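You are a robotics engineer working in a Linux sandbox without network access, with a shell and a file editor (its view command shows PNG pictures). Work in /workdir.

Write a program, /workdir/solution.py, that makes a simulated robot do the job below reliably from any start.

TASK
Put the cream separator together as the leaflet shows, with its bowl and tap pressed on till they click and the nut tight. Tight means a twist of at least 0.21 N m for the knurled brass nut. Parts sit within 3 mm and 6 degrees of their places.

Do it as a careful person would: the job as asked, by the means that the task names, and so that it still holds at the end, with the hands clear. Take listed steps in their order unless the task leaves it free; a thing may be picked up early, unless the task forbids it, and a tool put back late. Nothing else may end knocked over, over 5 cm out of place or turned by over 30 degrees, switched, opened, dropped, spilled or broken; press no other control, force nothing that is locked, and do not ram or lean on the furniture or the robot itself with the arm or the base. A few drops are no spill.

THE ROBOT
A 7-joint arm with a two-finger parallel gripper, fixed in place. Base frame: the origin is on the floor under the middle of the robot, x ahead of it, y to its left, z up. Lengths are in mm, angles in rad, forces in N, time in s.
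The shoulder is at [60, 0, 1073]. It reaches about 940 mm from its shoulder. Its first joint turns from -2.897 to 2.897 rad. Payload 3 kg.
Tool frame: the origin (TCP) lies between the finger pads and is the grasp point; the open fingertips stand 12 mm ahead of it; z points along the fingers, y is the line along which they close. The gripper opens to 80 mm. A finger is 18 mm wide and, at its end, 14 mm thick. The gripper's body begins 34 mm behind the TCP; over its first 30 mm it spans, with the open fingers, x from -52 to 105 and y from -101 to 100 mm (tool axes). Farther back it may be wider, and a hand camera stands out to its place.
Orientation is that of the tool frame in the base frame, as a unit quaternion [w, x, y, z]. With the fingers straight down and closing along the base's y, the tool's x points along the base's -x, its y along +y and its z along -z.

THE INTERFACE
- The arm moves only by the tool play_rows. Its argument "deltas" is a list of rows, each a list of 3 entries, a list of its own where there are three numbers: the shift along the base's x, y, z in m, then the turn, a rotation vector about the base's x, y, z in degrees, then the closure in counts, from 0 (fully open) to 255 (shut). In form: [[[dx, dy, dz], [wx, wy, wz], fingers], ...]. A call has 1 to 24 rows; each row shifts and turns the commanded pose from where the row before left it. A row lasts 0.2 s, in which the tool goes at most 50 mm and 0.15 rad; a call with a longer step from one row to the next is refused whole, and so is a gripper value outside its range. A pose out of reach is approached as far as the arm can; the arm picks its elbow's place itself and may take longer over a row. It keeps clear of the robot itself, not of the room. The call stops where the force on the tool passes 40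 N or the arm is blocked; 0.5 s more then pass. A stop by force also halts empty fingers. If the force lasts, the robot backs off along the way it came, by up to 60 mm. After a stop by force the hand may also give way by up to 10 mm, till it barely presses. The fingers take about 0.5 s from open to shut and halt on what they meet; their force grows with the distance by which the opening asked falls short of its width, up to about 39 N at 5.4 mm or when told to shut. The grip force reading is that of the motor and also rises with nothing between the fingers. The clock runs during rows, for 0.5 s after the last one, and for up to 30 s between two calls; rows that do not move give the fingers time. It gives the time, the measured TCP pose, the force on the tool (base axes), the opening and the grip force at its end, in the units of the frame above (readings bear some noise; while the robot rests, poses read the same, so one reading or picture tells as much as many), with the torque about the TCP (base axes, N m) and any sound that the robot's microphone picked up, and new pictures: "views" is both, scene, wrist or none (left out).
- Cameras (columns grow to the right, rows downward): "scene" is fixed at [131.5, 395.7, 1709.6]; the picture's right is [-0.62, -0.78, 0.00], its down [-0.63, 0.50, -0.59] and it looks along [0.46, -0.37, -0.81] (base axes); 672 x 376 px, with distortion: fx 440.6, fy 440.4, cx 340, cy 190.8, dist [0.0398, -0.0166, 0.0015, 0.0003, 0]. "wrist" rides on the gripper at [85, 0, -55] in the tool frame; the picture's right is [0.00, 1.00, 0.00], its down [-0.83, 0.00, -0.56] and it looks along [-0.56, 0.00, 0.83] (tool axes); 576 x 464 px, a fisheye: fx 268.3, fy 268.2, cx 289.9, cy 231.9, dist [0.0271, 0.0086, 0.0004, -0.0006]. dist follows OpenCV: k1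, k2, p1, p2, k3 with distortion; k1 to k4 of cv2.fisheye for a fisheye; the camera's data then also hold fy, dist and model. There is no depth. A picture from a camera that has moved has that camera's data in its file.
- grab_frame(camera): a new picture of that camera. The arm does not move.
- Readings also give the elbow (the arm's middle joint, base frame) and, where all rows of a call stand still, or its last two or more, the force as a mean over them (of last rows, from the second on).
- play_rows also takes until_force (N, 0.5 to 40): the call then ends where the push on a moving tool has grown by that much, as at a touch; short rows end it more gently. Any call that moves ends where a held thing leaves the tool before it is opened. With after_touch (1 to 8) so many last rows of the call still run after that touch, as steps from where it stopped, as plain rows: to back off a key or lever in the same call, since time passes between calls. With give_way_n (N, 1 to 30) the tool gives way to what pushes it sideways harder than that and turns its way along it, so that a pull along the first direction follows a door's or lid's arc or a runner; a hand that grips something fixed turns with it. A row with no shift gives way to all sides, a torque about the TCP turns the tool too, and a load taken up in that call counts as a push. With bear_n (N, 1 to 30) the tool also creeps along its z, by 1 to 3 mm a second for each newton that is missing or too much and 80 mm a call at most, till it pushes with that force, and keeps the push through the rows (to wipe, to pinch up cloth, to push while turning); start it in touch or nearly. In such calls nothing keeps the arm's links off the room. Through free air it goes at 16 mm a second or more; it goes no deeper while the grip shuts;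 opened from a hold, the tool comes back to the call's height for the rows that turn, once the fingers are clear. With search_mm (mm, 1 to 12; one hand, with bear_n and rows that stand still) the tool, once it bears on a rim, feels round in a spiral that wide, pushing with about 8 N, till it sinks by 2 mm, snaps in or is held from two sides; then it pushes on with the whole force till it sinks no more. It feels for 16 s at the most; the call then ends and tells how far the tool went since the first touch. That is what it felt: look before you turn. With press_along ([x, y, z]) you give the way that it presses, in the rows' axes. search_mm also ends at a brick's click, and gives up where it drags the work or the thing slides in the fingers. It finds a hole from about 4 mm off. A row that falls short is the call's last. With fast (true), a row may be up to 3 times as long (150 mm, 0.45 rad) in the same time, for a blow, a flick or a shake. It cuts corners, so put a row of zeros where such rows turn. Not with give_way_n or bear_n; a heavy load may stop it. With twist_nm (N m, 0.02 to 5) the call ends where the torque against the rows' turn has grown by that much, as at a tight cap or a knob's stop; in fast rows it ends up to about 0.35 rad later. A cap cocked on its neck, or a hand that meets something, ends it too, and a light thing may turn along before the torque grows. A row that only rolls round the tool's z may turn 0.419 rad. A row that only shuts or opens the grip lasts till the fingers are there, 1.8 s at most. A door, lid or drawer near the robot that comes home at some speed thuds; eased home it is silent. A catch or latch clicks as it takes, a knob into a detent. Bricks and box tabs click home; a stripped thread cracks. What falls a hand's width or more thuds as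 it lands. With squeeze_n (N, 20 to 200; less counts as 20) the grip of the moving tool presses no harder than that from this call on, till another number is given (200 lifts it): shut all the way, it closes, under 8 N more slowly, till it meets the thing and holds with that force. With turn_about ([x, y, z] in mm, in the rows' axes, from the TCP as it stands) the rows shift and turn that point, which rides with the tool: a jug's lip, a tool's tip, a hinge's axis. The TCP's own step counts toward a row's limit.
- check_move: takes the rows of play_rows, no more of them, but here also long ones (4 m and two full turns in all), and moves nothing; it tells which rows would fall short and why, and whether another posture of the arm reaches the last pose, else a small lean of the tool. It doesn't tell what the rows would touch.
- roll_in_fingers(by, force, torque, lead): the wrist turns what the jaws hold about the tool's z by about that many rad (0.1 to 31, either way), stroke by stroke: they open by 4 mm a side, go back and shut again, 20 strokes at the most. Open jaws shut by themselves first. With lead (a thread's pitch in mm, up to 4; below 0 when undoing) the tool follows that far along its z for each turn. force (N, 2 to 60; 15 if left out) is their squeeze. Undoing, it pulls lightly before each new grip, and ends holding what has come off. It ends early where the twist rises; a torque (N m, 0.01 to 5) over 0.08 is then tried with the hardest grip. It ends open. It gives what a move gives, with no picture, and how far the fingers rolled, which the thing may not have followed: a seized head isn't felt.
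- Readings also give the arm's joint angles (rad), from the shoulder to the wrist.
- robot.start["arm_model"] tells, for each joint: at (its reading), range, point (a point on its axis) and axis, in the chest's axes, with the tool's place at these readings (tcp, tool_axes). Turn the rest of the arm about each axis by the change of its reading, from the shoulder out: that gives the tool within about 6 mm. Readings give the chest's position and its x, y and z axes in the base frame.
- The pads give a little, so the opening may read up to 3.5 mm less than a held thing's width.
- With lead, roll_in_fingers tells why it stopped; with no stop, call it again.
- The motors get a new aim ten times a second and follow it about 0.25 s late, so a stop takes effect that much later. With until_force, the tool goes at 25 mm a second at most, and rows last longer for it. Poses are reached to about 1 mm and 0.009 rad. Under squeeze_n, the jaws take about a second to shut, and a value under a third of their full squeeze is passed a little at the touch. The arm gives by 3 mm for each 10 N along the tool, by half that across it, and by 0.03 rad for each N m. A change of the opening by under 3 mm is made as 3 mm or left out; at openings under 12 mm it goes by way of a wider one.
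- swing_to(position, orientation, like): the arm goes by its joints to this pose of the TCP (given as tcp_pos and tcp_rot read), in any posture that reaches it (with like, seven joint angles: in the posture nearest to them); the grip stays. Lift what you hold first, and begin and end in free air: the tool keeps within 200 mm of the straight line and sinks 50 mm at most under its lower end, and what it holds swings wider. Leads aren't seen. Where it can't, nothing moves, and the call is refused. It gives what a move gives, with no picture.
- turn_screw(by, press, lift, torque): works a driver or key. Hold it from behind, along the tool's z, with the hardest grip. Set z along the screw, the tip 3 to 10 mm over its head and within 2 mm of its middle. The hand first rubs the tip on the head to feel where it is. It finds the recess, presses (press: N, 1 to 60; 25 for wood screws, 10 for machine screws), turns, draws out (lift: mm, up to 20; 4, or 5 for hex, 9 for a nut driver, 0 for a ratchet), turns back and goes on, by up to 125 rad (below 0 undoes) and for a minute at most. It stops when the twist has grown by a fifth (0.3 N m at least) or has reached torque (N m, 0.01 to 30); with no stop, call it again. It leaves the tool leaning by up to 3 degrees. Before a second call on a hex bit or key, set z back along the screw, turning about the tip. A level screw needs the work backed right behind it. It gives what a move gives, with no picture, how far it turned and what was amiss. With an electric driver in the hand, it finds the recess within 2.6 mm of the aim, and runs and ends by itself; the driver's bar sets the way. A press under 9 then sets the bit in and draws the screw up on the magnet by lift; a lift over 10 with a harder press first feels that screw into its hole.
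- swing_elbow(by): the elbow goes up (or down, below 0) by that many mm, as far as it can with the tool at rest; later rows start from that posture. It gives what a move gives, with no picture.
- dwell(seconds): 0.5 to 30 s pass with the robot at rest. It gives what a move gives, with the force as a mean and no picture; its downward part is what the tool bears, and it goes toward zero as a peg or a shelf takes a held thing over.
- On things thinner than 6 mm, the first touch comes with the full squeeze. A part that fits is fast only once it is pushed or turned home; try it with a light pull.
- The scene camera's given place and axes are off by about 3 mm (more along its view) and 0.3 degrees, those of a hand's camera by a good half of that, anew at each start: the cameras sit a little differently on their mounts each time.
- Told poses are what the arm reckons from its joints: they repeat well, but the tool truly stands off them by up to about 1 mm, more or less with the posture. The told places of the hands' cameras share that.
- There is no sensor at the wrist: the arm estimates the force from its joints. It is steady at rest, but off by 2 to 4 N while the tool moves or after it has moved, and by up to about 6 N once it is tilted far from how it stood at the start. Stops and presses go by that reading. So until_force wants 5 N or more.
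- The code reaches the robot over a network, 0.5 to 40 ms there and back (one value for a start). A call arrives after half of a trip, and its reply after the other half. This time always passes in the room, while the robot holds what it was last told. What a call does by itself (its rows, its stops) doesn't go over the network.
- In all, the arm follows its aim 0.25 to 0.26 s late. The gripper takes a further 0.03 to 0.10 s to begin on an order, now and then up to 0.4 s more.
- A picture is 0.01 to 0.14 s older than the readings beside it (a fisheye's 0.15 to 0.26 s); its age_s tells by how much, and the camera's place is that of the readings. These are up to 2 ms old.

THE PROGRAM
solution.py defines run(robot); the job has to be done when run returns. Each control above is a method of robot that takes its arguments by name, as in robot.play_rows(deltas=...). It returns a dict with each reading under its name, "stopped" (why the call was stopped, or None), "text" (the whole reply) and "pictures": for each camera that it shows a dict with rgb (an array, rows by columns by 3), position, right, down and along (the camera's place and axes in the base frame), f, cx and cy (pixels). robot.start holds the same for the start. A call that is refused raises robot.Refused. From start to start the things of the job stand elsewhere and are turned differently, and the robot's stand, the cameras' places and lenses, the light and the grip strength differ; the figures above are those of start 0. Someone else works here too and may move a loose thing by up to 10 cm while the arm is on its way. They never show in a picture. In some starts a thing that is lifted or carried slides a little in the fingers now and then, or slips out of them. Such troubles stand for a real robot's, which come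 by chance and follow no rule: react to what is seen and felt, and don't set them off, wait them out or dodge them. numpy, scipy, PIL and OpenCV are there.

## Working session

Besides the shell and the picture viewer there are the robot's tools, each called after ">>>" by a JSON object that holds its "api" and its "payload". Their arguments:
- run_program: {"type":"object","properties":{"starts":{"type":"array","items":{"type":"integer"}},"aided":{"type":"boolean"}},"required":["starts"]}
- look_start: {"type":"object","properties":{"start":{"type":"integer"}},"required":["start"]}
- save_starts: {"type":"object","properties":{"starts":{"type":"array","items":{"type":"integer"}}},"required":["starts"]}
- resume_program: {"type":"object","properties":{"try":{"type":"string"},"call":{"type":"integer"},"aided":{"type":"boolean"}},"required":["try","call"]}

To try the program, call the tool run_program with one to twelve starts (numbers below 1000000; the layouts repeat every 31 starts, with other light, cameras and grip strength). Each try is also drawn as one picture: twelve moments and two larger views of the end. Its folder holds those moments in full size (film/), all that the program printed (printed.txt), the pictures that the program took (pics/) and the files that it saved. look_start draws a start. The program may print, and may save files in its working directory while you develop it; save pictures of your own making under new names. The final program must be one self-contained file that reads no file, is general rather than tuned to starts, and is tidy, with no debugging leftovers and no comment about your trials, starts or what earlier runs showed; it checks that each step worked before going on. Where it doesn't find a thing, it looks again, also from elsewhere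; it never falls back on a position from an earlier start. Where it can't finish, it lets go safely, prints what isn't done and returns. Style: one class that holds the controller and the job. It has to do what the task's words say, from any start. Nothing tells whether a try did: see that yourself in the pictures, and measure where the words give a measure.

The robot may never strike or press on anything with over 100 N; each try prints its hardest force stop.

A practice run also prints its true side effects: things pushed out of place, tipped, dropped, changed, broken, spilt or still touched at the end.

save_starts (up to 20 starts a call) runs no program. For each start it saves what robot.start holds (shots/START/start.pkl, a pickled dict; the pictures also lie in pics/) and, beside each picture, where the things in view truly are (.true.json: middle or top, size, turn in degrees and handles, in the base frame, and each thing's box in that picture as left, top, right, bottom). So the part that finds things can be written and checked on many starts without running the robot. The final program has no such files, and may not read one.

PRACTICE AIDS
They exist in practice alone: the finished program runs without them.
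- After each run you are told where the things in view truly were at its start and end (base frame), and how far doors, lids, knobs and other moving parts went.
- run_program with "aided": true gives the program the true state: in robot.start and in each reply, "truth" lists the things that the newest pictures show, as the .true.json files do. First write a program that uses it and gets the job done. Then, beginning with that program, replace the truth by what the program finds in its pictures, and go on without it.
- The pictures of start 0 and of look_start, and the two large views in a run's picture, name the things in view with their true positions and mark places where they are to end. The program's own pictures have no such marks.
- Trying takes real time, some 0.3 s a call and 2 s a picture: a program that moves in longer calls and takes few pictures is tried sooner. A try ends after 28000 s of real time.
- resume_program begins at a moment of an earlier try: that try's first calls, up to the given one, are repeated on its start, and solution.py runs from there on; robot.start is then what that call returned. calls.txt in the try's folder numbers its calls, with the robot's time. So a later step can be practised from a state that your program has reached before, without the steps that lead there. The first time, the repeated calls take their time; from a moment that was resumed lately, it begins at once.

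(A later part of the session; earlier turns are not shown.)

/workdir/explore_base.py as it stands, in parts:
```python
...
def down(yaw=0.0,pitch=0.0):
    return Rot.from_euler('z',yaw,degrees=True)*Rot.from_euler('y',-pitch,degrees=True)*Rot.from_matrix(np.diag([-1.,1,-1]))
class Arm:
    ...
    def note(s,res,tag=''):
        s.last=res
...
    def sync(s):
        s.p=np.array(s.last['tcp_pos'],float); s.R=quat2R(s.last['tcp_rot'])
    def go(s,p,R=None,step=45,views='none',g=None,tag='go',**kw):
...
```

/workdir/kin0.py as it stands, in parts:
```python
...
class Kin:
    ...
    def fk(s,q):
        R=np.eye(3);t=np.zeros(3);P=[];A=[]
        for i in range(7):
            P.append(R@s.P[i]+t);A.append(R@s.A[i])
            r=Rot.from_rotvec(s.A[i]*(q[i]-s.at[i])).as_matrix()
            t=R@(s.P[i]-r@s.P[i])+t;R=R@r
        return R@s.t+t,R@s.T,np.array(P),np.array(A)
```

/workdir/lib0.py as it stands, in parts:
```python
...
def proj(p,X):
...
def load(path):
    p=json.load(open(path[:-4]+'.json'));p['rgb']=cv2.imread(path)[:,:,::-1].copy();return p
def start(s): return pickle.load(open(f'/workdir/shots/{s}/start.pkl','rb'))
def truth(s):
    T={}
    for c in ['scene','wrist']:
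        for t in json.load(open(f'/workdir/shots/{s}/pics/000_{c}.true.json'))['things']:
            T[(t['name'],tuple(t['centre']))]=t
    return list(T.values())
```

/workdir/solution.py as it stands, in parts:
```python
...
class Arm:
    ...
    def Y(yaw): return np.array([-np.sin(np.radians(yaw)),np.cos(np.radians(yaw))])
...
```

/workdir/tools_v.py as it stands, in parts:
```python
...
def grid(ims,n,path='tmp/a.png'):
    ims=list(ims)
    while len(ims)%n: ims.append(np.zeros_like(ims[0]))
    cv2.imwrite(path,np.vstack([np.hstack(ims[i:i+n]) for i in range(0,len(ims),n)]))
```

```bash
cd /workdir; ls; ls runs; cat lib0.py; cat kin0.py; cat geo.py; cat explore_base.py; cat tools_v.py
```

```text
cal19.py
cal8.py
cal8b.py
cal8c.py
cal8d.py
col.py
explore_base.py
geo.py
ikt.py
kin0.py
lg.py
lib0.py
pics
runs
shots
solution.py
start0
tmp
tools_leaf.py
tools_m.py
tools_t.py
tools_v.py
002_start1
004_start19
005_start8
006_start8
007_start8
008_start8
009_start8
import numpy as np, cv2, json, pickle
from scipy.spatial.transform import Rotation as Rot
def rays(p,uv):
    uv=np.asarray(uv,float).reshape(-1,1,2)
    K=np.array([[p['f'],0,p['cx']],[0,p['fy'],p['cy']],[0,0,1]])
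    D=np.array(p['dist'],float)
    if p['model']=='fisheye':
        x=(uv[:,0,0]-p['cx'])/p['f'];y=(uv[:,0,1]-p['cy'])/p['fy']
        rd=np.hypot(x,y)+1e-12;th=rd.copy()
        for _ in range(10):
            t2=th*th; th=rd/(1+t2*(D[0]+t2*(D[1]+t2*(D[2]+t2*D[3]))))
        c=np.stack([np.sin(th)*x/rd,np.sin(th)*y/rd,np.cos(th)],1)
    else:
        n=cv2.undistortPoints(uv,K,D)[:,0]; c=np.c_[n,np.ones(len(n))]; c/=np.linalg.norm(c,axis=1)[:,None]
    return c@np.array([p['right'],p['down'],p['along']])
def onz(p,uv,z):
    r=rays(p,uv);o=np.array(p['position']);return o+r*((z-o[2])/r[:,2])[:,None]
def proj(p,X):
    X=np.asarray(X,float);c=(X-np.array(p['position']))@np.array([p['right'],p['down'],p['along']]).T
    D=p['dist']
    if p['model']=='fisheye':
        r=np.hypot(c[...,0],c[...,1])+1e-12;th=np.arctan2(r,c[...,2]);t2=th*th
        s=th*(1+t2*(D[0]+t2*(D[1]+t2*(D[2]+t2*D[3]))))/r
        x,y=c[...,0]*s,c[...,1]*s
    else:
        a,b=c[...,0]/c[...,2],c[...,1]/c[...,2];r2=a*a+b*b;k=1+r2*(D[0]+r2*(D[1]+r2*D[4]))
        x=a*k+2*D[2]*a*b+D[3]*(r2+2*a*a);y=b*k+D[2]*(r2+2*b*b)+2*D[3]*a*b
    return np.stack([p['cx']+p['f']*x,p['cy']+p['fy']*y],-1)
def load(path):
    p=json.load(open(path[:-4]+'.json'));p['rgb']=cv2.imread(path)[:,:,::-1].copy();return p
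def start(s): return pickle.load(open(f'/workdir/shots/{s}/start.pkl','rb'))
def truth(s):
    T={}
    for c in ['scene','wrist']:
        for t in json.load(open(f'/workdir/shots/{s}/pics/000_{c}.true.json'))['things']:
            T[(t['name'],tuple(t['centre']))]=t
    return list(T.values())
from lib0 import *
from scipy.optimize import least_squares
class Kin:
    def __init__(s,st):
        m=st['arm_model'];s.at=np.array(m['at']);s.rng=np.array(m['range']);s.c=np.array(st['chest position'])
        s.P=np.array(m['point'])+s.c;s.A=np.array(m['axis']);s.A/=np.linalg.norm(s.A,axis=1)[:,None]
        s.t=np.array(m['tcp'])+s.c;s.T=Rot.from_matrix(np.array(m['tool_axes']).T).as_matrix()
    def fk(s,q):
        R=np.eye(3);t=np.zeros(3);P=[];A=[]
        for i in range(7):
            P.append(R@s.P[i]+t);A.append(R@s.A[i])
            r=Rot.from_rotvec(s.A[i]*(q[i]-s.at[i])).as_matrix()
            t=R@(s.P[i]-r@s.P[i])+t;R=R@r
        return R@s.t+t,R@s.T,np.array(P),np.array(A)
from tools_v import *
from scipy.ndimage import map_coordinates
from scipy.optimize import least_squares
import glob
def prep(p):
    L=np.log(p['rgb'].astype(np.float32)+12)
    L=cv2.GaussianBlur(L,(0,0),0.7)
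    p['gx']=cv2.Sobel(L,cv2.CV_32F,1,0,ksize=1)/2;p['gy']=cv2.Sobel(L,cv2.CV_32F,0,1,ksize=1)/2
    return p
def samp(im,uv):
    sh=uv.shape[:-1];u=uv.reshape(-1,2).astype(np.float32);n=len(u);m=-(-n//1000)*1000
    u=np.vstack([u,np.zeros((m-n,2),np.float32)]).reshape(-1,1000,2)
    return cv2.remap(im,u,None,cv2.INTER_LINEAR).reshape(m,-1)[:n].reshape(*sh,-1)
def corr(p,c):
    q=dict(p);A=np.array([p['right'],p['down'],p['along']]);q['position']=np.array(p['position'])+c[:3]@A
    B=Rot.from_rotvec(np.array(c[3:6])/200).as_matrix().T@A
    q['right'],q['down'],q['along']=B;return q
def ring(x,y,r,z,a):
    r=np.asarray(r)[...,None];z=np.asarray(z)[...,None]
    return np.stack([x+r*np.cos(a),y+r*np.sin(a),z+0*a+0*r],-1)
def hough(ps,x,y,rs,zs):
    R,Z=np.meshgrid(rs,zs);a=np.linspace(0,2*np.pi,48,endpoint=False);H=[]
    for p in ps:
        uv=proj(p,ring(x,y,R,Z,a));t=proj(p,ring(x,y,R,Z,a+1e-3))-uv;t/=np.linalg.norm(t,axis=-1,keepdims=True)+1e-12
        g=np.linalg.norm(samp(p['gx'],uv)*t[...,1:2]-samp(p['gy'],uv)*t[...,:1],axis=-1)
        H.append(np.sqrt(g).mean(-1))
    return np.mean(H,0)
def peaks(H,rs,zs,n=10):
    from scipy.ndimage import maximum_filter
    m=(H==maximum_filter(H,(9,5)));i=np.argwhere(m);i=i[np.argsort(-H[m])][:n]
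    return [(round(float(rs[b]),1),round(float(zs[a]),1),round(float(H[a,b]),2)) for a,b in i]
def views(d,name): return [prep(pickle.load(open(f,'rb'))['pictures']['wrist']) for f in sorted(glob.glob(f'{d}/{name}_*.pkl'))]
def overlay(p,X,half,circles,n=420,extra=None):
    o=np.array(p['position']);X=np.array(X,float);z=X-o;dist=np.linalg.norm(z);z/=dist
    x=np.cross(z,[0,0,1.]) if abs(z[2])<0.97 else -np.array(p['right'])
    x=x-z*(x@z);x/=np.linalg.norm(x);y=np.cross(z,x)
    im=persp(p,X,half,n);im=np.clip(255*(im/255.)**0.75,0,255).astype(np.uint8)
    P=[ring(cx,cy,r,zz,np.linspace(0,2*np.pi,40,endpoint=False)) for cx,cy,r,zz in circles]
    if extra is not None: P.append(extra)
    for Q in P:
        d=Q-o;d=d*(dist/(d@z))[:,None];u=(d@x/half+1)/2*(n-1);v=(d@y/half+1)/2*(n-1)
        for a,b in zip(u,v): cv2.circle(im,(int(a*16),int(b*16)),16,(0,255,0),-1,cv2.LINE_AA,4)
    return im
def cscore(p,x,y,r,z,a=np.linspace(0,2*np.pi,64,endpoint=False)):
    uv=proj(p,ring(x,y,r,z,a));t=proj(p,ring(x,y,r,z,a+1e-3))-uv;t/=np.linalg.norm(t,axis=-1,keepdims=True)+1e-12
    g=np.linalg.norm(samp(p['gx'],uv)*t[...,1:2]-samp(p['gy'],uv)*t[...,:1],axis=-1)
    return np.sqrt(g).mean()
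def edges(p,X,Tn,R):
    uv=proj(p,X);t=proj(p,X+0.05*Tn)-uv;t/=np.linalg.norm(t,axis=-1,keepdims=True)+1e-12
    n=np.stack([t[:,1],-t[:,0]],-1);s=np.arange(-R,R+.01,.25)
    P=uv[:,None]+s[None,:,None]*n[:,None]
    g=np.linalg.norm(samp(p['gx'],P)*n[:,None,:1]+samp(p['gy'],P)*n[:,None,1:],axis=-1)
    i=(g*np.exp(-.5*(s/(R*1.2))**2)).argmax(1);k=np.arange(len(i))
    for _ in range(4):
        j=np.clip(i,1,len(s)-2); i=np.where(g[k,j+1]>g[k,j],j+1,np.where(g[k,j-1]>g[k,j],j-1,j))
    ok=(i>0)&(i<len(s)-1)&(g[k,i]>0.03);i=np.clip(i,1,len(s)-2)
    a,b,c=g[k,i-1],g[k,i],g[k,i+1];off=s[i]+.25*np.clip(.5*(a-c)/(a-2*b+c-1e-9),-1,1)
    return uv+off[:,None]*n,n,ok*np.minimum(b/0.1,1)
def bundle(items,cams,fixcam=False,Rs=(3,2,1.5,1.5),prior=0.05,fixz=()):
    # items: name-> dict(views,cam,xy,circles[(r,z,side)])
    idx={};x=[]
    for k,c in cams.items(): idx['cam',k]=len(x);x+=list(c)
    for n,it in items.items():
        idx[n]=len(x);x+=list(it['xy'])
        for i,c in enumerate(it['circles']): idx[n,i]=len(x);x+=list(c[:2])
    x=np.array(x,float);x0=x.copy();W=np.full(len(x),prior)
    for k in cams: W[idx['cam',k]:idx['cam',k]+6]=100 if fixcam else [.3,.3,.3,1,1,1]
    for k in fixz: W[idx[k]+1]=100
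    for R in Rs:
        obs=[]
        for n,it in items.items():
            for p in it['views']:
                q=corr(p,x[idx['cam',it['cam']]:][:6]);cx,cy=x[idx[n]:][:2]
                a0=np.arctan2(q['position'][1]-cy,q['position'][0]-cx);O=[]
                for i,c in enumerate(it['circles']):
                    r,z=x[idx[n,i]:][:2];side=c[2] if len(c)>2 else 'all'
                    a=a0+{'all':np.linspace(0,6.283,48,endpoint=False),'near':np.linspace(-1.3,1.3,24),'far':np.linspace(1.9,4.38,24),'wide':np.linspace(-2.,2.,32)}[side]
                    e,nn,w=edges(q,ring(cx,cy,r,z,a),np.stack([-np.sin(a),np.cos(a),0*a],-1),R)
                    O.append((np.full(len(a),idx[n,i]),a,e,nn,w))
                obs.append((n,it['cam'],p,*[np.concatenate(v) for v in zip(*O)]))
        def res(x):
            out=[]
            for n,cam,p,ii,a,e,nn,w in obs:
                q=corr(p,x[idx['cam',cam]:][:6]);cx,cy=x[idx[n]:][:2]
                X=np.stack([cx+x[ii]*np.cos(a),cy+x[ii]*np.sin(a),x[ii+1]],-1)
                out.append(((proj(q,X)-e)*nn).sum(1)*w)
            return np.concatenate(out+[(x-x0)*W])
        r=least_squares(res,x,loss='soft_l1',f_scale=.4,max_nfev=6);x=r.x
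    ii=np.concatenate([o[3] for o in obs]);w=np.concatenate([o[7] for o in obs]);rr=r.fun[:len(ii)]
    for k in cams: cams[k]=x[idx['cam',k]:][:6];print('cam',k,cams[k].round(2))
    for n,it in items.items():
        it['xy']=x[idx[n]:][:2];s=''
        for i,c in enumerate(it['circles']):
            it['circles'][i]=(*x[idx[n,i]:][:2],*c[2:]);m=(ii==idx[n,i])
            s+=' (%.1f,%.1f|%.2f,%.2f)'%(x[idx[n,i]],x[idx[n,i]+1]-740,np.median(abs(rr[m&(w>0)])) if (m&(w>0)).any() else 9,w[m].mean())
        print(n,it['xy'].round(1),s)
import numpy as np, pickle
from scipy.spatial.transform import Rotation as Rot
def quat2R(q): return Rot.from_quat([q[1],q[2],q[3],q[0]])
def down(yaw=0.0,pitch=0.0):
    return Rot.from_euler('z',yaw,degrees=True)*Rot.from_euler('y',-pitch,degrees=True)*Rot.from_matrix(np.diag([-1.,1,-1]))
class Arm:
    def __init__(s,robot):
        s.r=robot; s.last=robot.start; s.g=0
        s.p=np.array(s.last['tcp_pos'],float); s.R=quat2R(s.last['tcp_rot'])
    def note(s,res,tag=''):
        s.last=res
        t=[l for l in res['text'].split('\n') if not l.startswith(('chest','elbow','joints allow'))]
        open('log.txt','a').write(tag+' | '+'; '.join(t)[:900]+'\n'); return res
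    def sync(s):
        s.p=np.array(s.last['tcp_pos'],float); s.R=quat2R(s.last['tcp_rot'])
    def go(s,p,R=None,step=45,views='none',g=None,tag='go',**kw):
        p=np.array(p,float); R=s.R if R is None else R
        if g is not None: s.g=g
        d=p-s.p; w=(R*s.R.inv()).as_rotvec()
        n=int(max(1,np.ceil(np.linalg.norm(d)/step),np.ceil(np.linalg.norm(w)/0.14)))
        rows=[[list(d/n/1000),list(np.degrees(w)/n),s.g]]*n
        while rows:
            part,rows=rows[:24],rows[24:]
            a=dict(kw)
            if not rows and views!='none': a['views']=views
            res=s.r.play_rows(deltas=part,**a)
            s.note(res,f'{tag} {p.round(1)}')
            if res['stopped'] or 'out of reach' in res['text']: s.sync(); return res
        s.p=p; s.R=R
        return res
    def cam(s,c,R,**kw):
        return s.go(np.array(c)-R.apply([85,0,-55]),R,**kw)
    def shot(s,name,cam='wrist'):
        res=s.r.grab_frame(camera=cam)
        pickle.dump(res,open(name+'.pkl','wb')); return res
    def yaw(s):
        x=s.R.apply([-1,0,0]); return np.degrees(np.arctan2(x[1],x[0]))
    def turn(s,p,y0,y1):
        n=int(np.ceil(abs(y1-y0)/150)) or 1; p0=s.p.copy()
        for i in range(1,n+1): s.go(p0+(np.array(p)-p0)*i/n,down(y0+(y1-y0)*i/n))
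    def fine(s,p,R=None,n=2):
        R=s.R if R is None else R; p=np.array(p,float)
        s.go(p,R); s.go(p,R)
        for _ in range(n):
            e=p-np.array(s.last['tcp_pos'])
            if np.linalg.norm(e)<0.5: break
            s.go(s.p+e,tag='fix')
    def dz(s,d,**kw): return s.go(s.p+[0,0,d],**kw)
    def grip(s,mm,**kw): return s.go(s.p,g=int(round(255*(1-mm/80))),tag='grip',**kw)
from lib0 import *
import sys
def persp(p,X,half,n=560,up=None):
    o=np.array(p['position']);z=np.array(X,float)-o;dist=np.linalg.norm(z);z/=dist
    x=np.cross(z,[0,0,1.]) if abs(z[2])<0.97 else -np.array(p['right'])
    x=x-z*(x@z);x/=np.linalg.norm(x);y=np.cross(z,x)
    g=np.linspace(-half,half,n);U,V=np.meshgrid(g,g)
    uv=proj(p,np.array(X)+U[...,None]*x+V[...,None]*y).astype(np.float32)
    return cv2.remap(np.ascontiguousarray(p['rgb'][:,:,::-1]),uv[...,0],uv[...,1],cv2.INTER_CUBIC)
def pk(d,n,c='wrist'): return pickle.load(open(f'{d}/{n}.pkl','rb'))['pictures'][c]
def grid(ims,n,path='tmp/a.png'):
    ims=list(ims)
    while len(ims)%n: ims.append(np.zeros_like(ims[0]))
    cv2.imwrite(path,np.vstack([np.hstack(ims[i:i+n]) for i in range(0,len(ims),n)]))
```

View /workdir/start0/pics/000_scene.png

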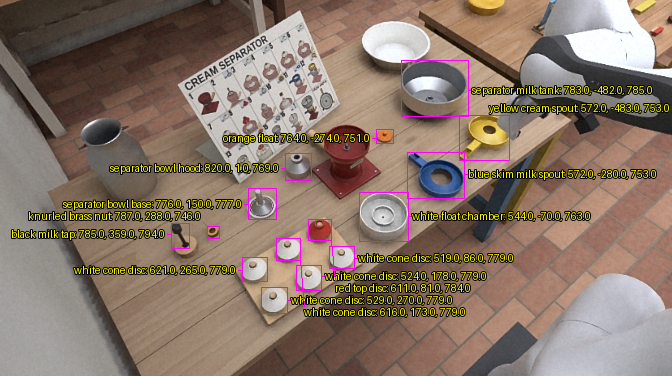

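```bash
cd /workdir; cat > lay.py <<'E'
from tools_v import *
ims=[]
for s in range(31):
    im=cv2.imread(f'shots/{s}/pics/000_scene.png'); im=cv2.resize(im,(448,250),interpolation=cv2.INTER_AREA)
    cv2.putText(im,str(s),(5,20),0,0.7,(0,255,255),2); ims.append(im)
grid(ims[:16],4,'tmp/a.png'); grid(ims[16:],4,'tmp/b.png')
E
python lay.py; python -c "
from lib0 import *
st=start(0); print(st.keys()); print(st['arm_model']); print(st['text'][:1500])
for t in truth(0): print(t)
"
```

```text
dict_keys(['stopped', 'text', 'time_s', 'tcp_pos', 'tcp_rot', 'contact_force', 'ft_torque', 'gripper_width', 'grip_force', 'joint angles', 'elbow', 'chest position', 'chest axes', 'pictures', 'arm_model'])
{'at': [0.13928, -0.48503, -0.77161, 2.38517, -0.36495, 1.14337, -0.41347], 'range': [[-2.86234, 2.86234], [-1.72788, 1.72788], [-2.86234, 2.86234], [0.10472, 3.03687], [-2.86234, 2.86234], [-0.57596, 3.12414], [-3.64774, 2.07694]], 'point': [[60.0, 0.0, 0.0], [60.0, 0.0, 0.0], [-85.9, -20.5, 279.6], [-26.1, -70.2, 307.1], [311.2, -250.7, 218.2], [311.2, -250.7, 218.2], [391.8, -286.1, 111.3]], 'axis': [[0.0, 0.0, 1.0], [-0.1389, 0.9903, 0.0], [-0.4617, -0.0648, 0.8847], [0.5113, 0.7955, 0.3251], [0.8332, -0.3664, -0.4141], [0.4026, 0.9154, 0.0003], [0.0005, 0.0001, -1.0]], 'slides': [False, False, False, False, False, False, False], 'tcp': [391.9, -286.1, 11.3], 'tool_axes': [[-1.0, 0.001, -0.0005], [0.001, 1.0, 0.0001], [0.0005, 0.0001, -1.0]]}
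time_s: 0.0
tcp_pos: [392.0, -286.1, 1084.1]
tcp_rot: [0.0, 0.001, 1.0, 0.0]
contact_force: [0.0, 0.0, 0.0]
ft_torque: [0.0, 0.0, 0.0]
gripper_width: 80.0
grip_force: 0.1
joint angles: [0.14, -0.485, -0.771, 2.386, -0.365, 1.143, -0.414]
elbow: [-25.9, -70.0, 1379.9]
chest position: [-0.1, 0.1, 1073.1]
chest axes: [[1.0, 0.0, 0.0], [0.0, 1.0, 0.0], [0.0, 0.0, 1.0]]
{'name': 'white cone disc', 'centre': [529.0, 270.0, 779.0], 'size': [58.0, 55.0, 21.0], 'yaw': -93.0, 'tilt': 0, 'foot_top_z': [769.0, 790.0], 'box': [532, 209, 551, 233]}
{'name': 'white cone disc', 'centre': [524.0, 178.0, 779.0], 'size': [58.0, 55.0, 21.0], 'yaw': -93.0, 'tilt': 0, 'foot_top_z': [769.0, 790.0], 'box': [506, 205, 528, 231]}
{'name': 'white cone disc', 'centre': [519.0, 86.0, 779.0], 'size': [58.0, 55.0, 21.0], 'yaw': -93.0, 'tilt': 0, 'foot_top_z': [769.0, 790.0], 'box': [473, 201, 499, 229]}
{'name': 'white cone disc', 'centre': [621.0, 265.0, 779.0], 'size': [58.0, 55.0, 21.0], 'yaw': -93.0, 'tilt': 0, 'foot_top_z': [769.0, 790.0], 'box': [515, 244, 533, 265]}
{'name': 'white cone disc', 'centre': [616.0, 173.0, 779.0], 'size': [58.0, 55.0, 21.0], 'yaw': -93.0, 'tilt': 0, 'foot_top_z': [769.0, 790.0], 'box': [488, 243, 510, 265]}
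{'name': 'red top disc', 'centre': [611.0, 81.0, 784.0], 'size': [58.0, 55.0, 30.0], 'yaw': -93.0, 'tilt': 0, 'foot_top_z': [769.0, 799.0], 'box': [456, 242, 481, 268]}
{'name': 'separator bowl hood', 'centre': [820.0, 1.0, 769.0], 'size': [70.0, 70.0, 58.0], 'yaw': -107.0, 'tilt': 0, 'foot_top_z': [740.0, 798.0]}
{'name': 'blue skim milk spout', 'centre': [572.0, -280.0, 753.0], 'size': [120.0, 177.0, 26.0], 'yaw': 91.0, 'tilt': 0, 'foot_top_z': [740.0, 766.0], 'box': [257, 185, 329, 271]}
{'name': 'yellow cream spout', 'centre': [572.0, -483.0, 753.0], 'size': [120.0, 190.0, 26.0], 'yaw': -172.0, 'tilt': 0, 'foot_top_z': [740.0, 766.0], 'box': [134, 205, 233, 266]}
{'name': 'white float chamber', 'centre': [544.0, -70.0, 763.0], 'size': [120.0, 117.0, 46.0], 'yaw': -177.0, 'tilt': 0, 'foot_top_z': [740.0, 786.0], 'box': [377, 188, 447, 260]}
{'name': 'orange float', 'centre': [764.0, -274.0, 751.0], 'size': [48.0, 47.0, 22.0], 'yaw': -140.0, 'tilt': 0, 'foot_top_z': [740.0, 762.0], 'box': [285, 295, 306, 311]}
{'name': 'separator milk tank', 'centre': [783.0, -482.0, 785.0], 'size': [196.0, 191.0, 91.0], 'yaw': -73.0, 'tilt': 0, 'foot_top_z': [740.0, 831.0], 'box': [163, 286, 245, 362]}
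{'name': 'separator bowl base', 'centre': [776.0, 150.0, 777.0], 'size': [74.0, 74.0, 74.0], 'yaw': 27.0, 'tilt': 0, 'foot_top_z': [740.0, 814.0], 'box': [445, 284, 477, 323]}
{'name': 'knurled brass nut', 'centre': [787.0, 288.0, 746.0], 'size': [28.0, 28.0, 12.0], 'yaw': -103.0, 'tilt': 0, 'foot_top_z': [740.0, 752.0], 'box': [491, 290, 503, 301]}
{'name': 'black milk tap', 'centre': [785.0, 359.0, 794.0], 'size': [22.0, 21.0, 108.0], 'yaw': -115.0, 'tilt': 0, 'foot_top_z': [740.0, 848.0], 'box': [511, 291, 538, 326]}
```

View /workdir/tmp/a.png

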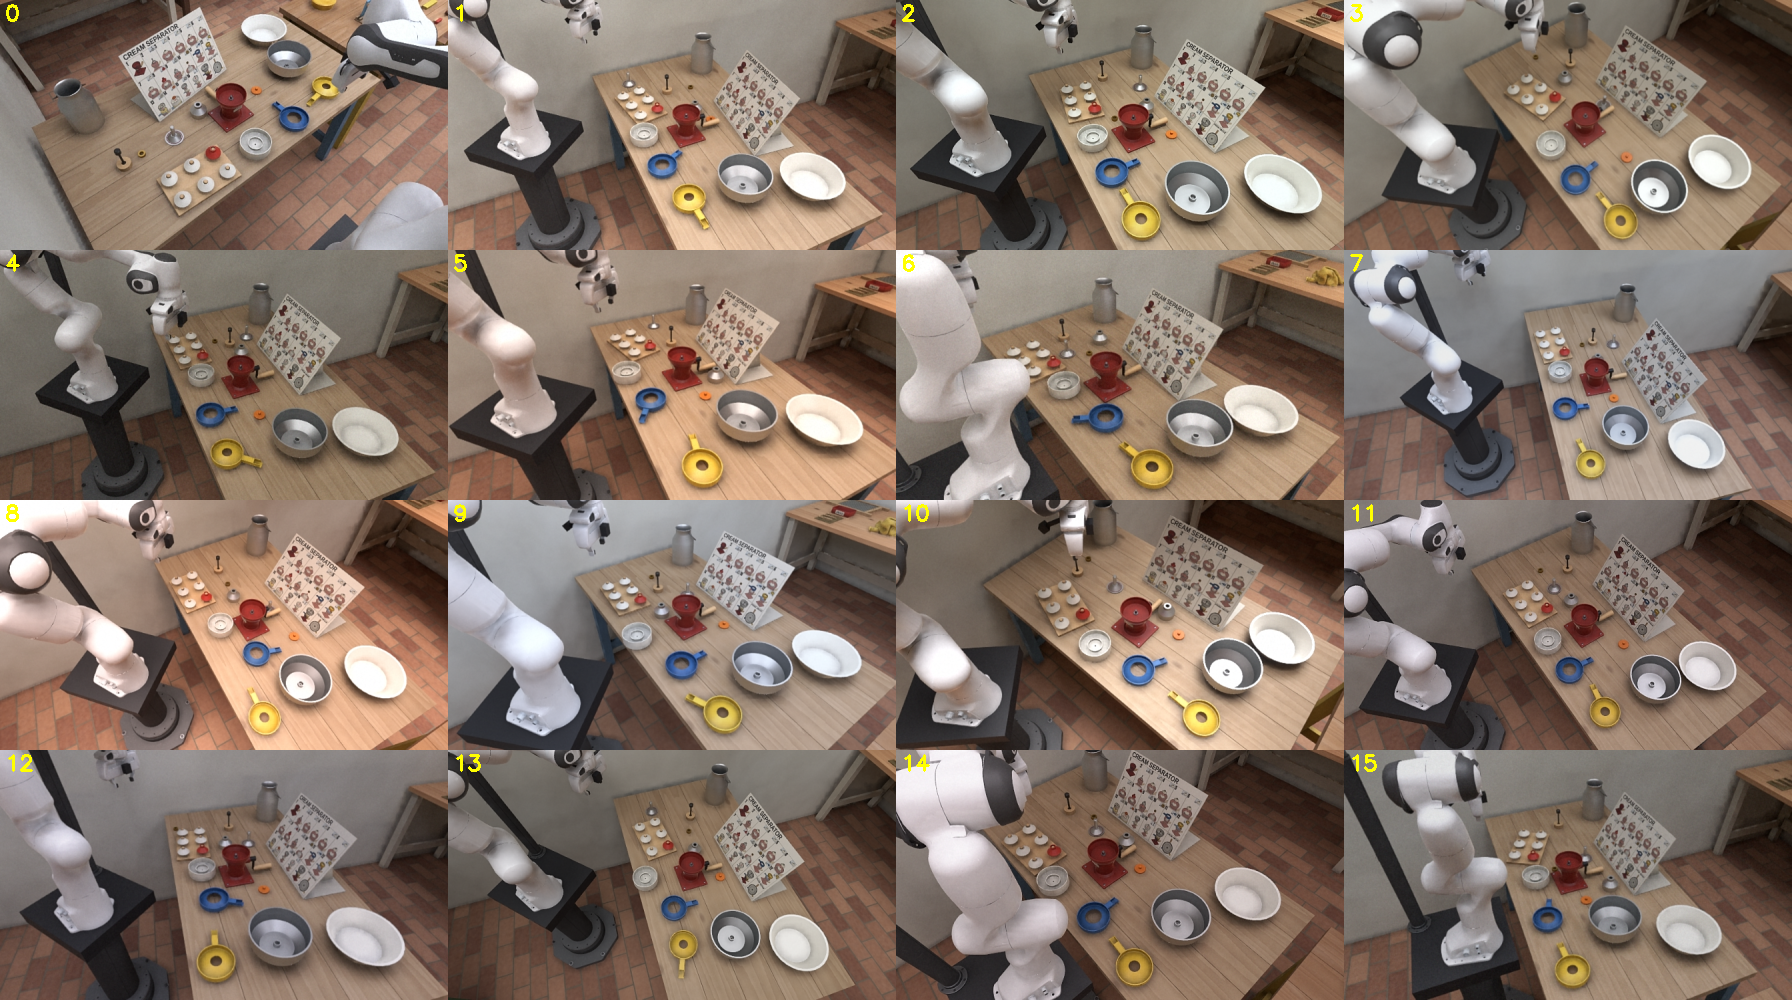

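View /workdir/tmp/b.png

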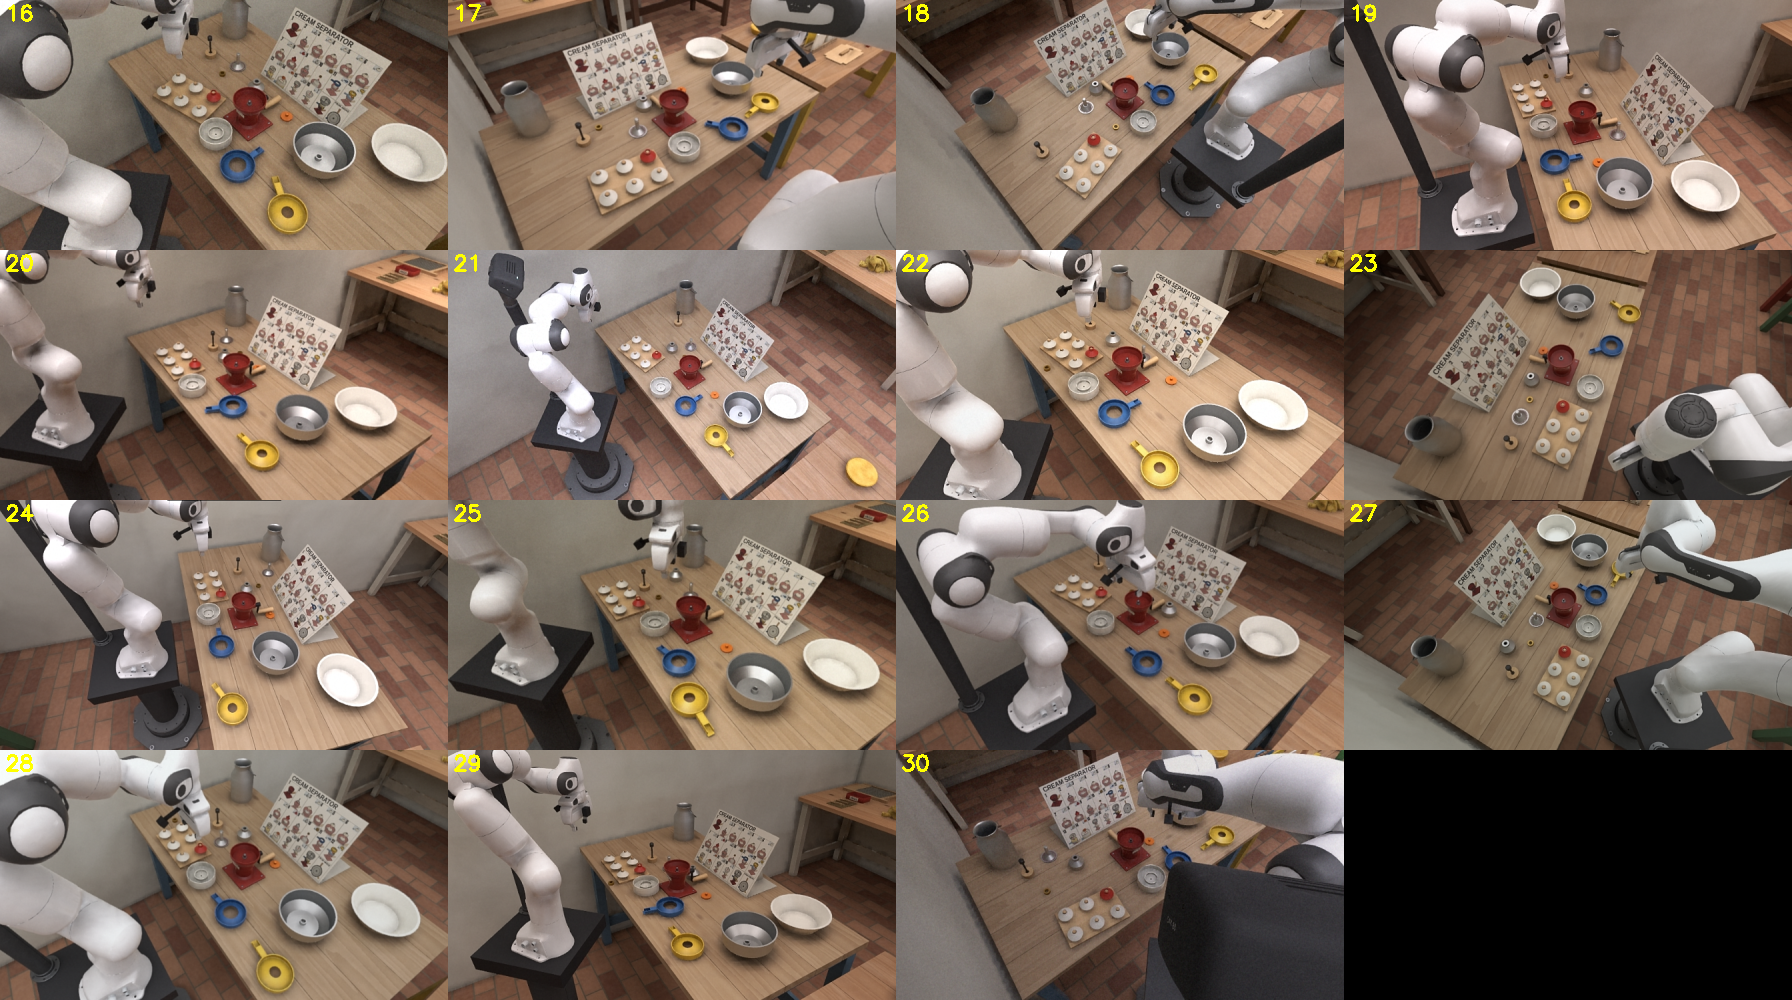

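```bash
cd /workdir; cat > sep0.py <<'E'
from lib0 import *
def findsep(p):
    L=np.log(p['rgb'].astype(np.float32)+8); red=np.clip((L[...,0]-L[...,1]-0.45)/0.25,0,1)*(abs(L[...,1]-L[...,2]-0.1)<0.3)
    xs=np.arange(100,900,4.);ys=np.arange(-700,800,4.);X,Y=np.meshgrid(xs,ys);S=0
    for r,z in((60,867),(40,810),(65,746)):
        uv=proj(p,np.stack([X,Y,0*X+z],-1)).astype(np.float32);m=cv2.remap(red.astype(np.float32),uv[...,0],uv[...,1],cv2.INTER_LINEAR)
        g=np.arange(-20,21)*4.;k=(np.hypot(*np.meshgrid(g,g))<r).astype(np.float32);S=S+cv2.filter2D(m,-1,k/k.sum())/3
    S=S*(np.hypot(X-60,Y)<800);i=np.unravel_index(S.argmax(),S.shape);return X[i],Y[i],S[i]
if __name__=='__main__':
  allp={}
  for s in range(31):
    st=start(s);x,y,sc=findsep(st['pictures']['scene'])
    T=truth(s);th=[t for t in T if 'red top' in t['name']][0]['yaw']
    print(s,(x,y),round(float(sc),2),'r',round(np.hypot(x-60,y)),'b',round(np.degrees(np.arctan2(y,x-60))),th,np.round(st['tcp_pos']),np.round(st['joint angles'],1),np.round(st['pictures']['scene']['position']))
E
python sep0.py | sed 's/np.float64//g'
```

```text
0 ((728.0), (-100.0)) 0.86 r 675 b -9 -93.0 [ 392. -286. 1084.] [ 0.1 -0.5 -0.8  2.4 -0.4  1.1 -0.4] [ 132.  396. 1710.]
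1 ((668.0), (296.0)) 0.95 r 676 b 26 -36.0 [ 165.  400. 1091.] [ 1.3 -0.4  0.   2.5  0.   1.1  1.3] [1026. -787. 1765.]
2 ((556.0), (260.0)) 0.91 r 560 b 28 -55.0 [ 239.  382. 1053.] [ 1.1 -0.4  0.   2.5  0.   1.   1.1] [ 745. -501. 1565.]
3 ((556.0), (264.0)) 0.9 r 562 b 28 -32.0 [ 329.  453. 1057.] [ 1.  -0.   0.   2.2  0.   1.   1. ] [ 573. -368. 1782.]
4 ((632.0), (268.0)) 0.94 r 632 b 25 -44.0 [ 402.  124. 1070.] [ 0.3 -0.6  0.   2.6  0.   1.1  0.3] [1018. -798. 1780.]
5 ((476.0), (412.0)) 0.96 r 585 b 45 -31.0 [ 171.  374. 1048.] [ 1.3 -0.5  0.   2.6  0.   1.   1.3] [ 766. -467. 1457.]
6 ((532.0), (152.0)) 0.93 r 496 b 18 -88.0 [ 190.  476. 1066.] [ 1.3 -0.2  0.   2.3  0.   1.   1.3] [   4. -623. 1523.]
7 ((584.0), (444.0)) 0.92 r 687 b 40 -42.0 [ -78.  427. 1146.] [ 1.4 -0.4  0.4  2.2  0.2  1.3  1.7] [1004. -501. 1989.]
8 ((492.0), (412.0)) 0.94 r 597 b 44 -45.0 [  90.  413. 1086.] [ 1.2 -0.4  0.2  2.5  0.1  1.1  1.4] [ 585. -290. 1721.]
9 ((408.0), (484.0)) 0.92 r 596 b 54 -48.0 [  82.  450. 1100.] [ 1.1 -0.3  0.4  2.3  0.1  1.1  1.4] [ 522. -403. 1543.]
10 ((624.0), (264.0)) 0.85 r 623 b 25 -64.0 [ 436.  336. 1127.] [ 0.7 -0.2  0.   2.1  0.   1.2  0.7] [ 528. -438. 1760.]
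11 ((620.0), (404.0)) 0.93 r 691 b 36 -44.0 [  83.  409. 1072.] [ 1.2 -0.4  0.3  2.5  0.1  1.1  1.4] [ 730. -488. 2038.]
12 ((412.0), (484.0)) 0.95 r 598 b 54 -50.0 [-157.  459. 1065.] [ 1.4 -0.1  0.5  2.2  0.1  1.   2. ] [ 837. -318. 1498.]
13 ((620.0), (416.0)) 0.93 r 698 b 37 -39.0 [  92.  466. 1051.] [ 1.2 -0.2  0.3  2.4  0.1  1.   1.4] [ 840. -177. 1797.]
14 ((480.0), (204.0)) 0.94 r 467 b 26 -87.0 [ 319.  460. 1064.] [ 1.  -0.1  0.   2.1  0.   1.   1.1] [  43. -413. 1704.]
15 ((472.0), (172.0)) 0.95 r 446 b 23 -119.0 [ 154.  420. 1046.] [ 1.3 -0.3  0.   2.5  0.   1.   1.3] [  94. -836. 1756.]
16 ((408.0), (488.0)) 0.91 r 599 b 55 -29.0 [ 193.  483. 1080.] [ 1.3 -0.1  0.   2.2  0.   1.1  1.3] [ 404. -244. 1637.]
17 ((684.0), (-196.0)) 0.86 r 654 b -17 -99.0 [ 374. -308. 1126.] [ 0.1 -0.5 -0.8  2.3 -0.4  1.3 -0.5] [  17.  310. 1558.]
18 ((484.0), (192.0)) 0.76 r 465 b 24 -80.0 [ 426.   57. 1124.] [ 0.1 -0.6  0.   2.5  0.   1.2  0.1] [  -6.  691. 1741.]
19 ((480.0), (300.0)) 0.97 r 516 b 36 -86.0 [ 355.  264. 1097.] [ 0.8 -0.5 -0.1  2.5 -0.1  1.1  0.8] [  96. -750. 1751.]
20 ((624.0), (408.0)) 0.94 r 696 b 36 -47.0 [ 214.  457. 1096.] [ 1.2 -0.2  0.   2.2  0.   1.1  1.2] [ 820. -777. 1714.]
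21 ((552.0), (412.0)) 0.93 r 642 b 40 -36.0 [   4.  491. 1076.] [ 0.9 -0.2  0.7  2.2  0.2  1.1  1.6] [ 652. -747. 2347.]
22 ((408.0), (480.0)) 0.93 r 593 b 54 -37.0 [ 284.  475. 1066.] [ 1.1 -0.1  0.   2.2  0.   1.   1.1] [ 496. -366. 1620.]
23 ((600.0), (428.0)) 0.74 r 689 b 38 -50.0 [ 123.  395. 1119.] [ 1.4 -0.5  0.   2.4  0.   1.2  1.4] [  97.  610. 1754.]
24 ((532.0), (148.0)) 0.96 r 495 b 17 -88.0 [ 364.  321. 1075.] [ 0.8 -0.3  0.   2.4  0.   1.1  0.8] [ 261. -621. 1663.]
25 ((548.0), (352.0)) 0.93 r 602 b 36 -44.0 [ 497.  220. 1086.] [ 0.4 -0.2  0.   2.2  0.   1.1  0.5] [ 718. -562. 1529.]
26 ((580.0), (92.0)) 0.88 r 528 b 10 -79.0 [ 395.  -39. 1108.] [-0.1 -0.7 -0.   2.6 -0.   1.2 -0.1] [-207. -703. 1785.]
27 ((540.0), (348.0)) 0.71 r 593 b 36 -45.0 [ 404.   98. 1135.] [ 0.2 -0.6  0.   2.5  0.   1.3  0.3] [ -24.  484. 1752.]
28 ((624.0), (136.0)) 0.92 r 580 b 14 -90.0 [ 436.  212. 1040.] [ 0.5 -0.3  0.   2.5  0.   1.   0.5] [ 141. -450. 1631.]
29 ((408.0), (480.0)) 0.94 r 593 b 54 -45.0 [ -19.  433. 1044.] [ 0.9 -0.4  0.8  2.4  0.4  1.   1.5] [ 746. -796. 1622.]
30 ((556.0), (344.0)) 0.9 r 604 b 35 -52.0 [ 466.  215. 1091.] [ 0.5 -0.3  0.   2.3  0.   1.1  0.5] [-183.  273. 1685.]
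```

```bash
cd /workdir; python - <<'E'
src=open('explore_base.py').read()+'\n'
lib=open('lib0.py').read().split('def load(')[0]
kin=open('kin0.py').read().replace('from lib0 import *','')
sep=open('sep0.py').read().replace('from lib0 import *','').split('if __name__')[0]
main='''
def ik(K,p,R,q):
    q=np.array(q,float)
    for _ in range(100):
        t,T,P,A=K.fk(q);e=np.r_[(p-t)/200,Rot.from_matrix(R.as_matrix()@T.T).as_rotvec()]
        J=np.vstack([np.cross(A,t-P).T/200,A.T]);J[:,2]=0
        d=J.T@np.linalg.solve(J@J.T+1e-4*np.eye(6),e);q+=d*min(1,.3/(abs(d).max()+1e-9))
    return q
def run(robot):
    a=Arm(robot);K=Kin(robot.start)
    x,y,_=findsep(robot.start['pictures']['scene']);b=np.degrees(np.arctan2(y,x-60));u=np.array([np.cos(np.radians(b)),np.sin(np.radians(b)),0]);S=np.array([x,y,0.])
    p=S-150*u+[0,0,1080];p=p+u*max(0,380-np.hypot(p[0]-60,p[1]))
    q=ik(K,p,down(b),[np.radians(b),0,0,2.2,0,1.,0]);r=down(b).as_quat()
    res=robot.swing_to(position=[float(v) for v in p],orientation=[float(r[i]) for i in (3,0,1,2)],like=[float(v) for v in q]);a.note(res,'swing %s'%q.round(2));a.sync()
    def shot(n):
        a.go(a.p);a.shot(n)
    shot('sur_0')
    for i,d in ((1,32),(2,-38)):
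        bb=np.radians(b+d);a.go([60+480*np.cos(bb),480*np.sin(bb),1060],down(b+d));shot('sur_%d'%i)
    a.go(S+[0,0,1050],down(b));shot('cal_0')
    a.go(S+[0,0,945],down(b-90));shot('cal_1')
    a.go(S+[0,0,945],down(b));shot('cal_2')
    a.go(S+[0,0,945],down(b+90));shot('cal_3')
    a.go(S+[0,0,945],down(b+180));shot('cal_4')
    a.go(S+[0,0,1000],down(b+90))
    a.go(S+[0,0,980]+60*u,down(b-35,25));shot('leaf_0')
    a.go(S+[0,0,1080],down(b))
'''
open('solution.py','w').write(src+lib+kin+sep+main)
E
python -c "import solution"
```

```text
(no output)
```

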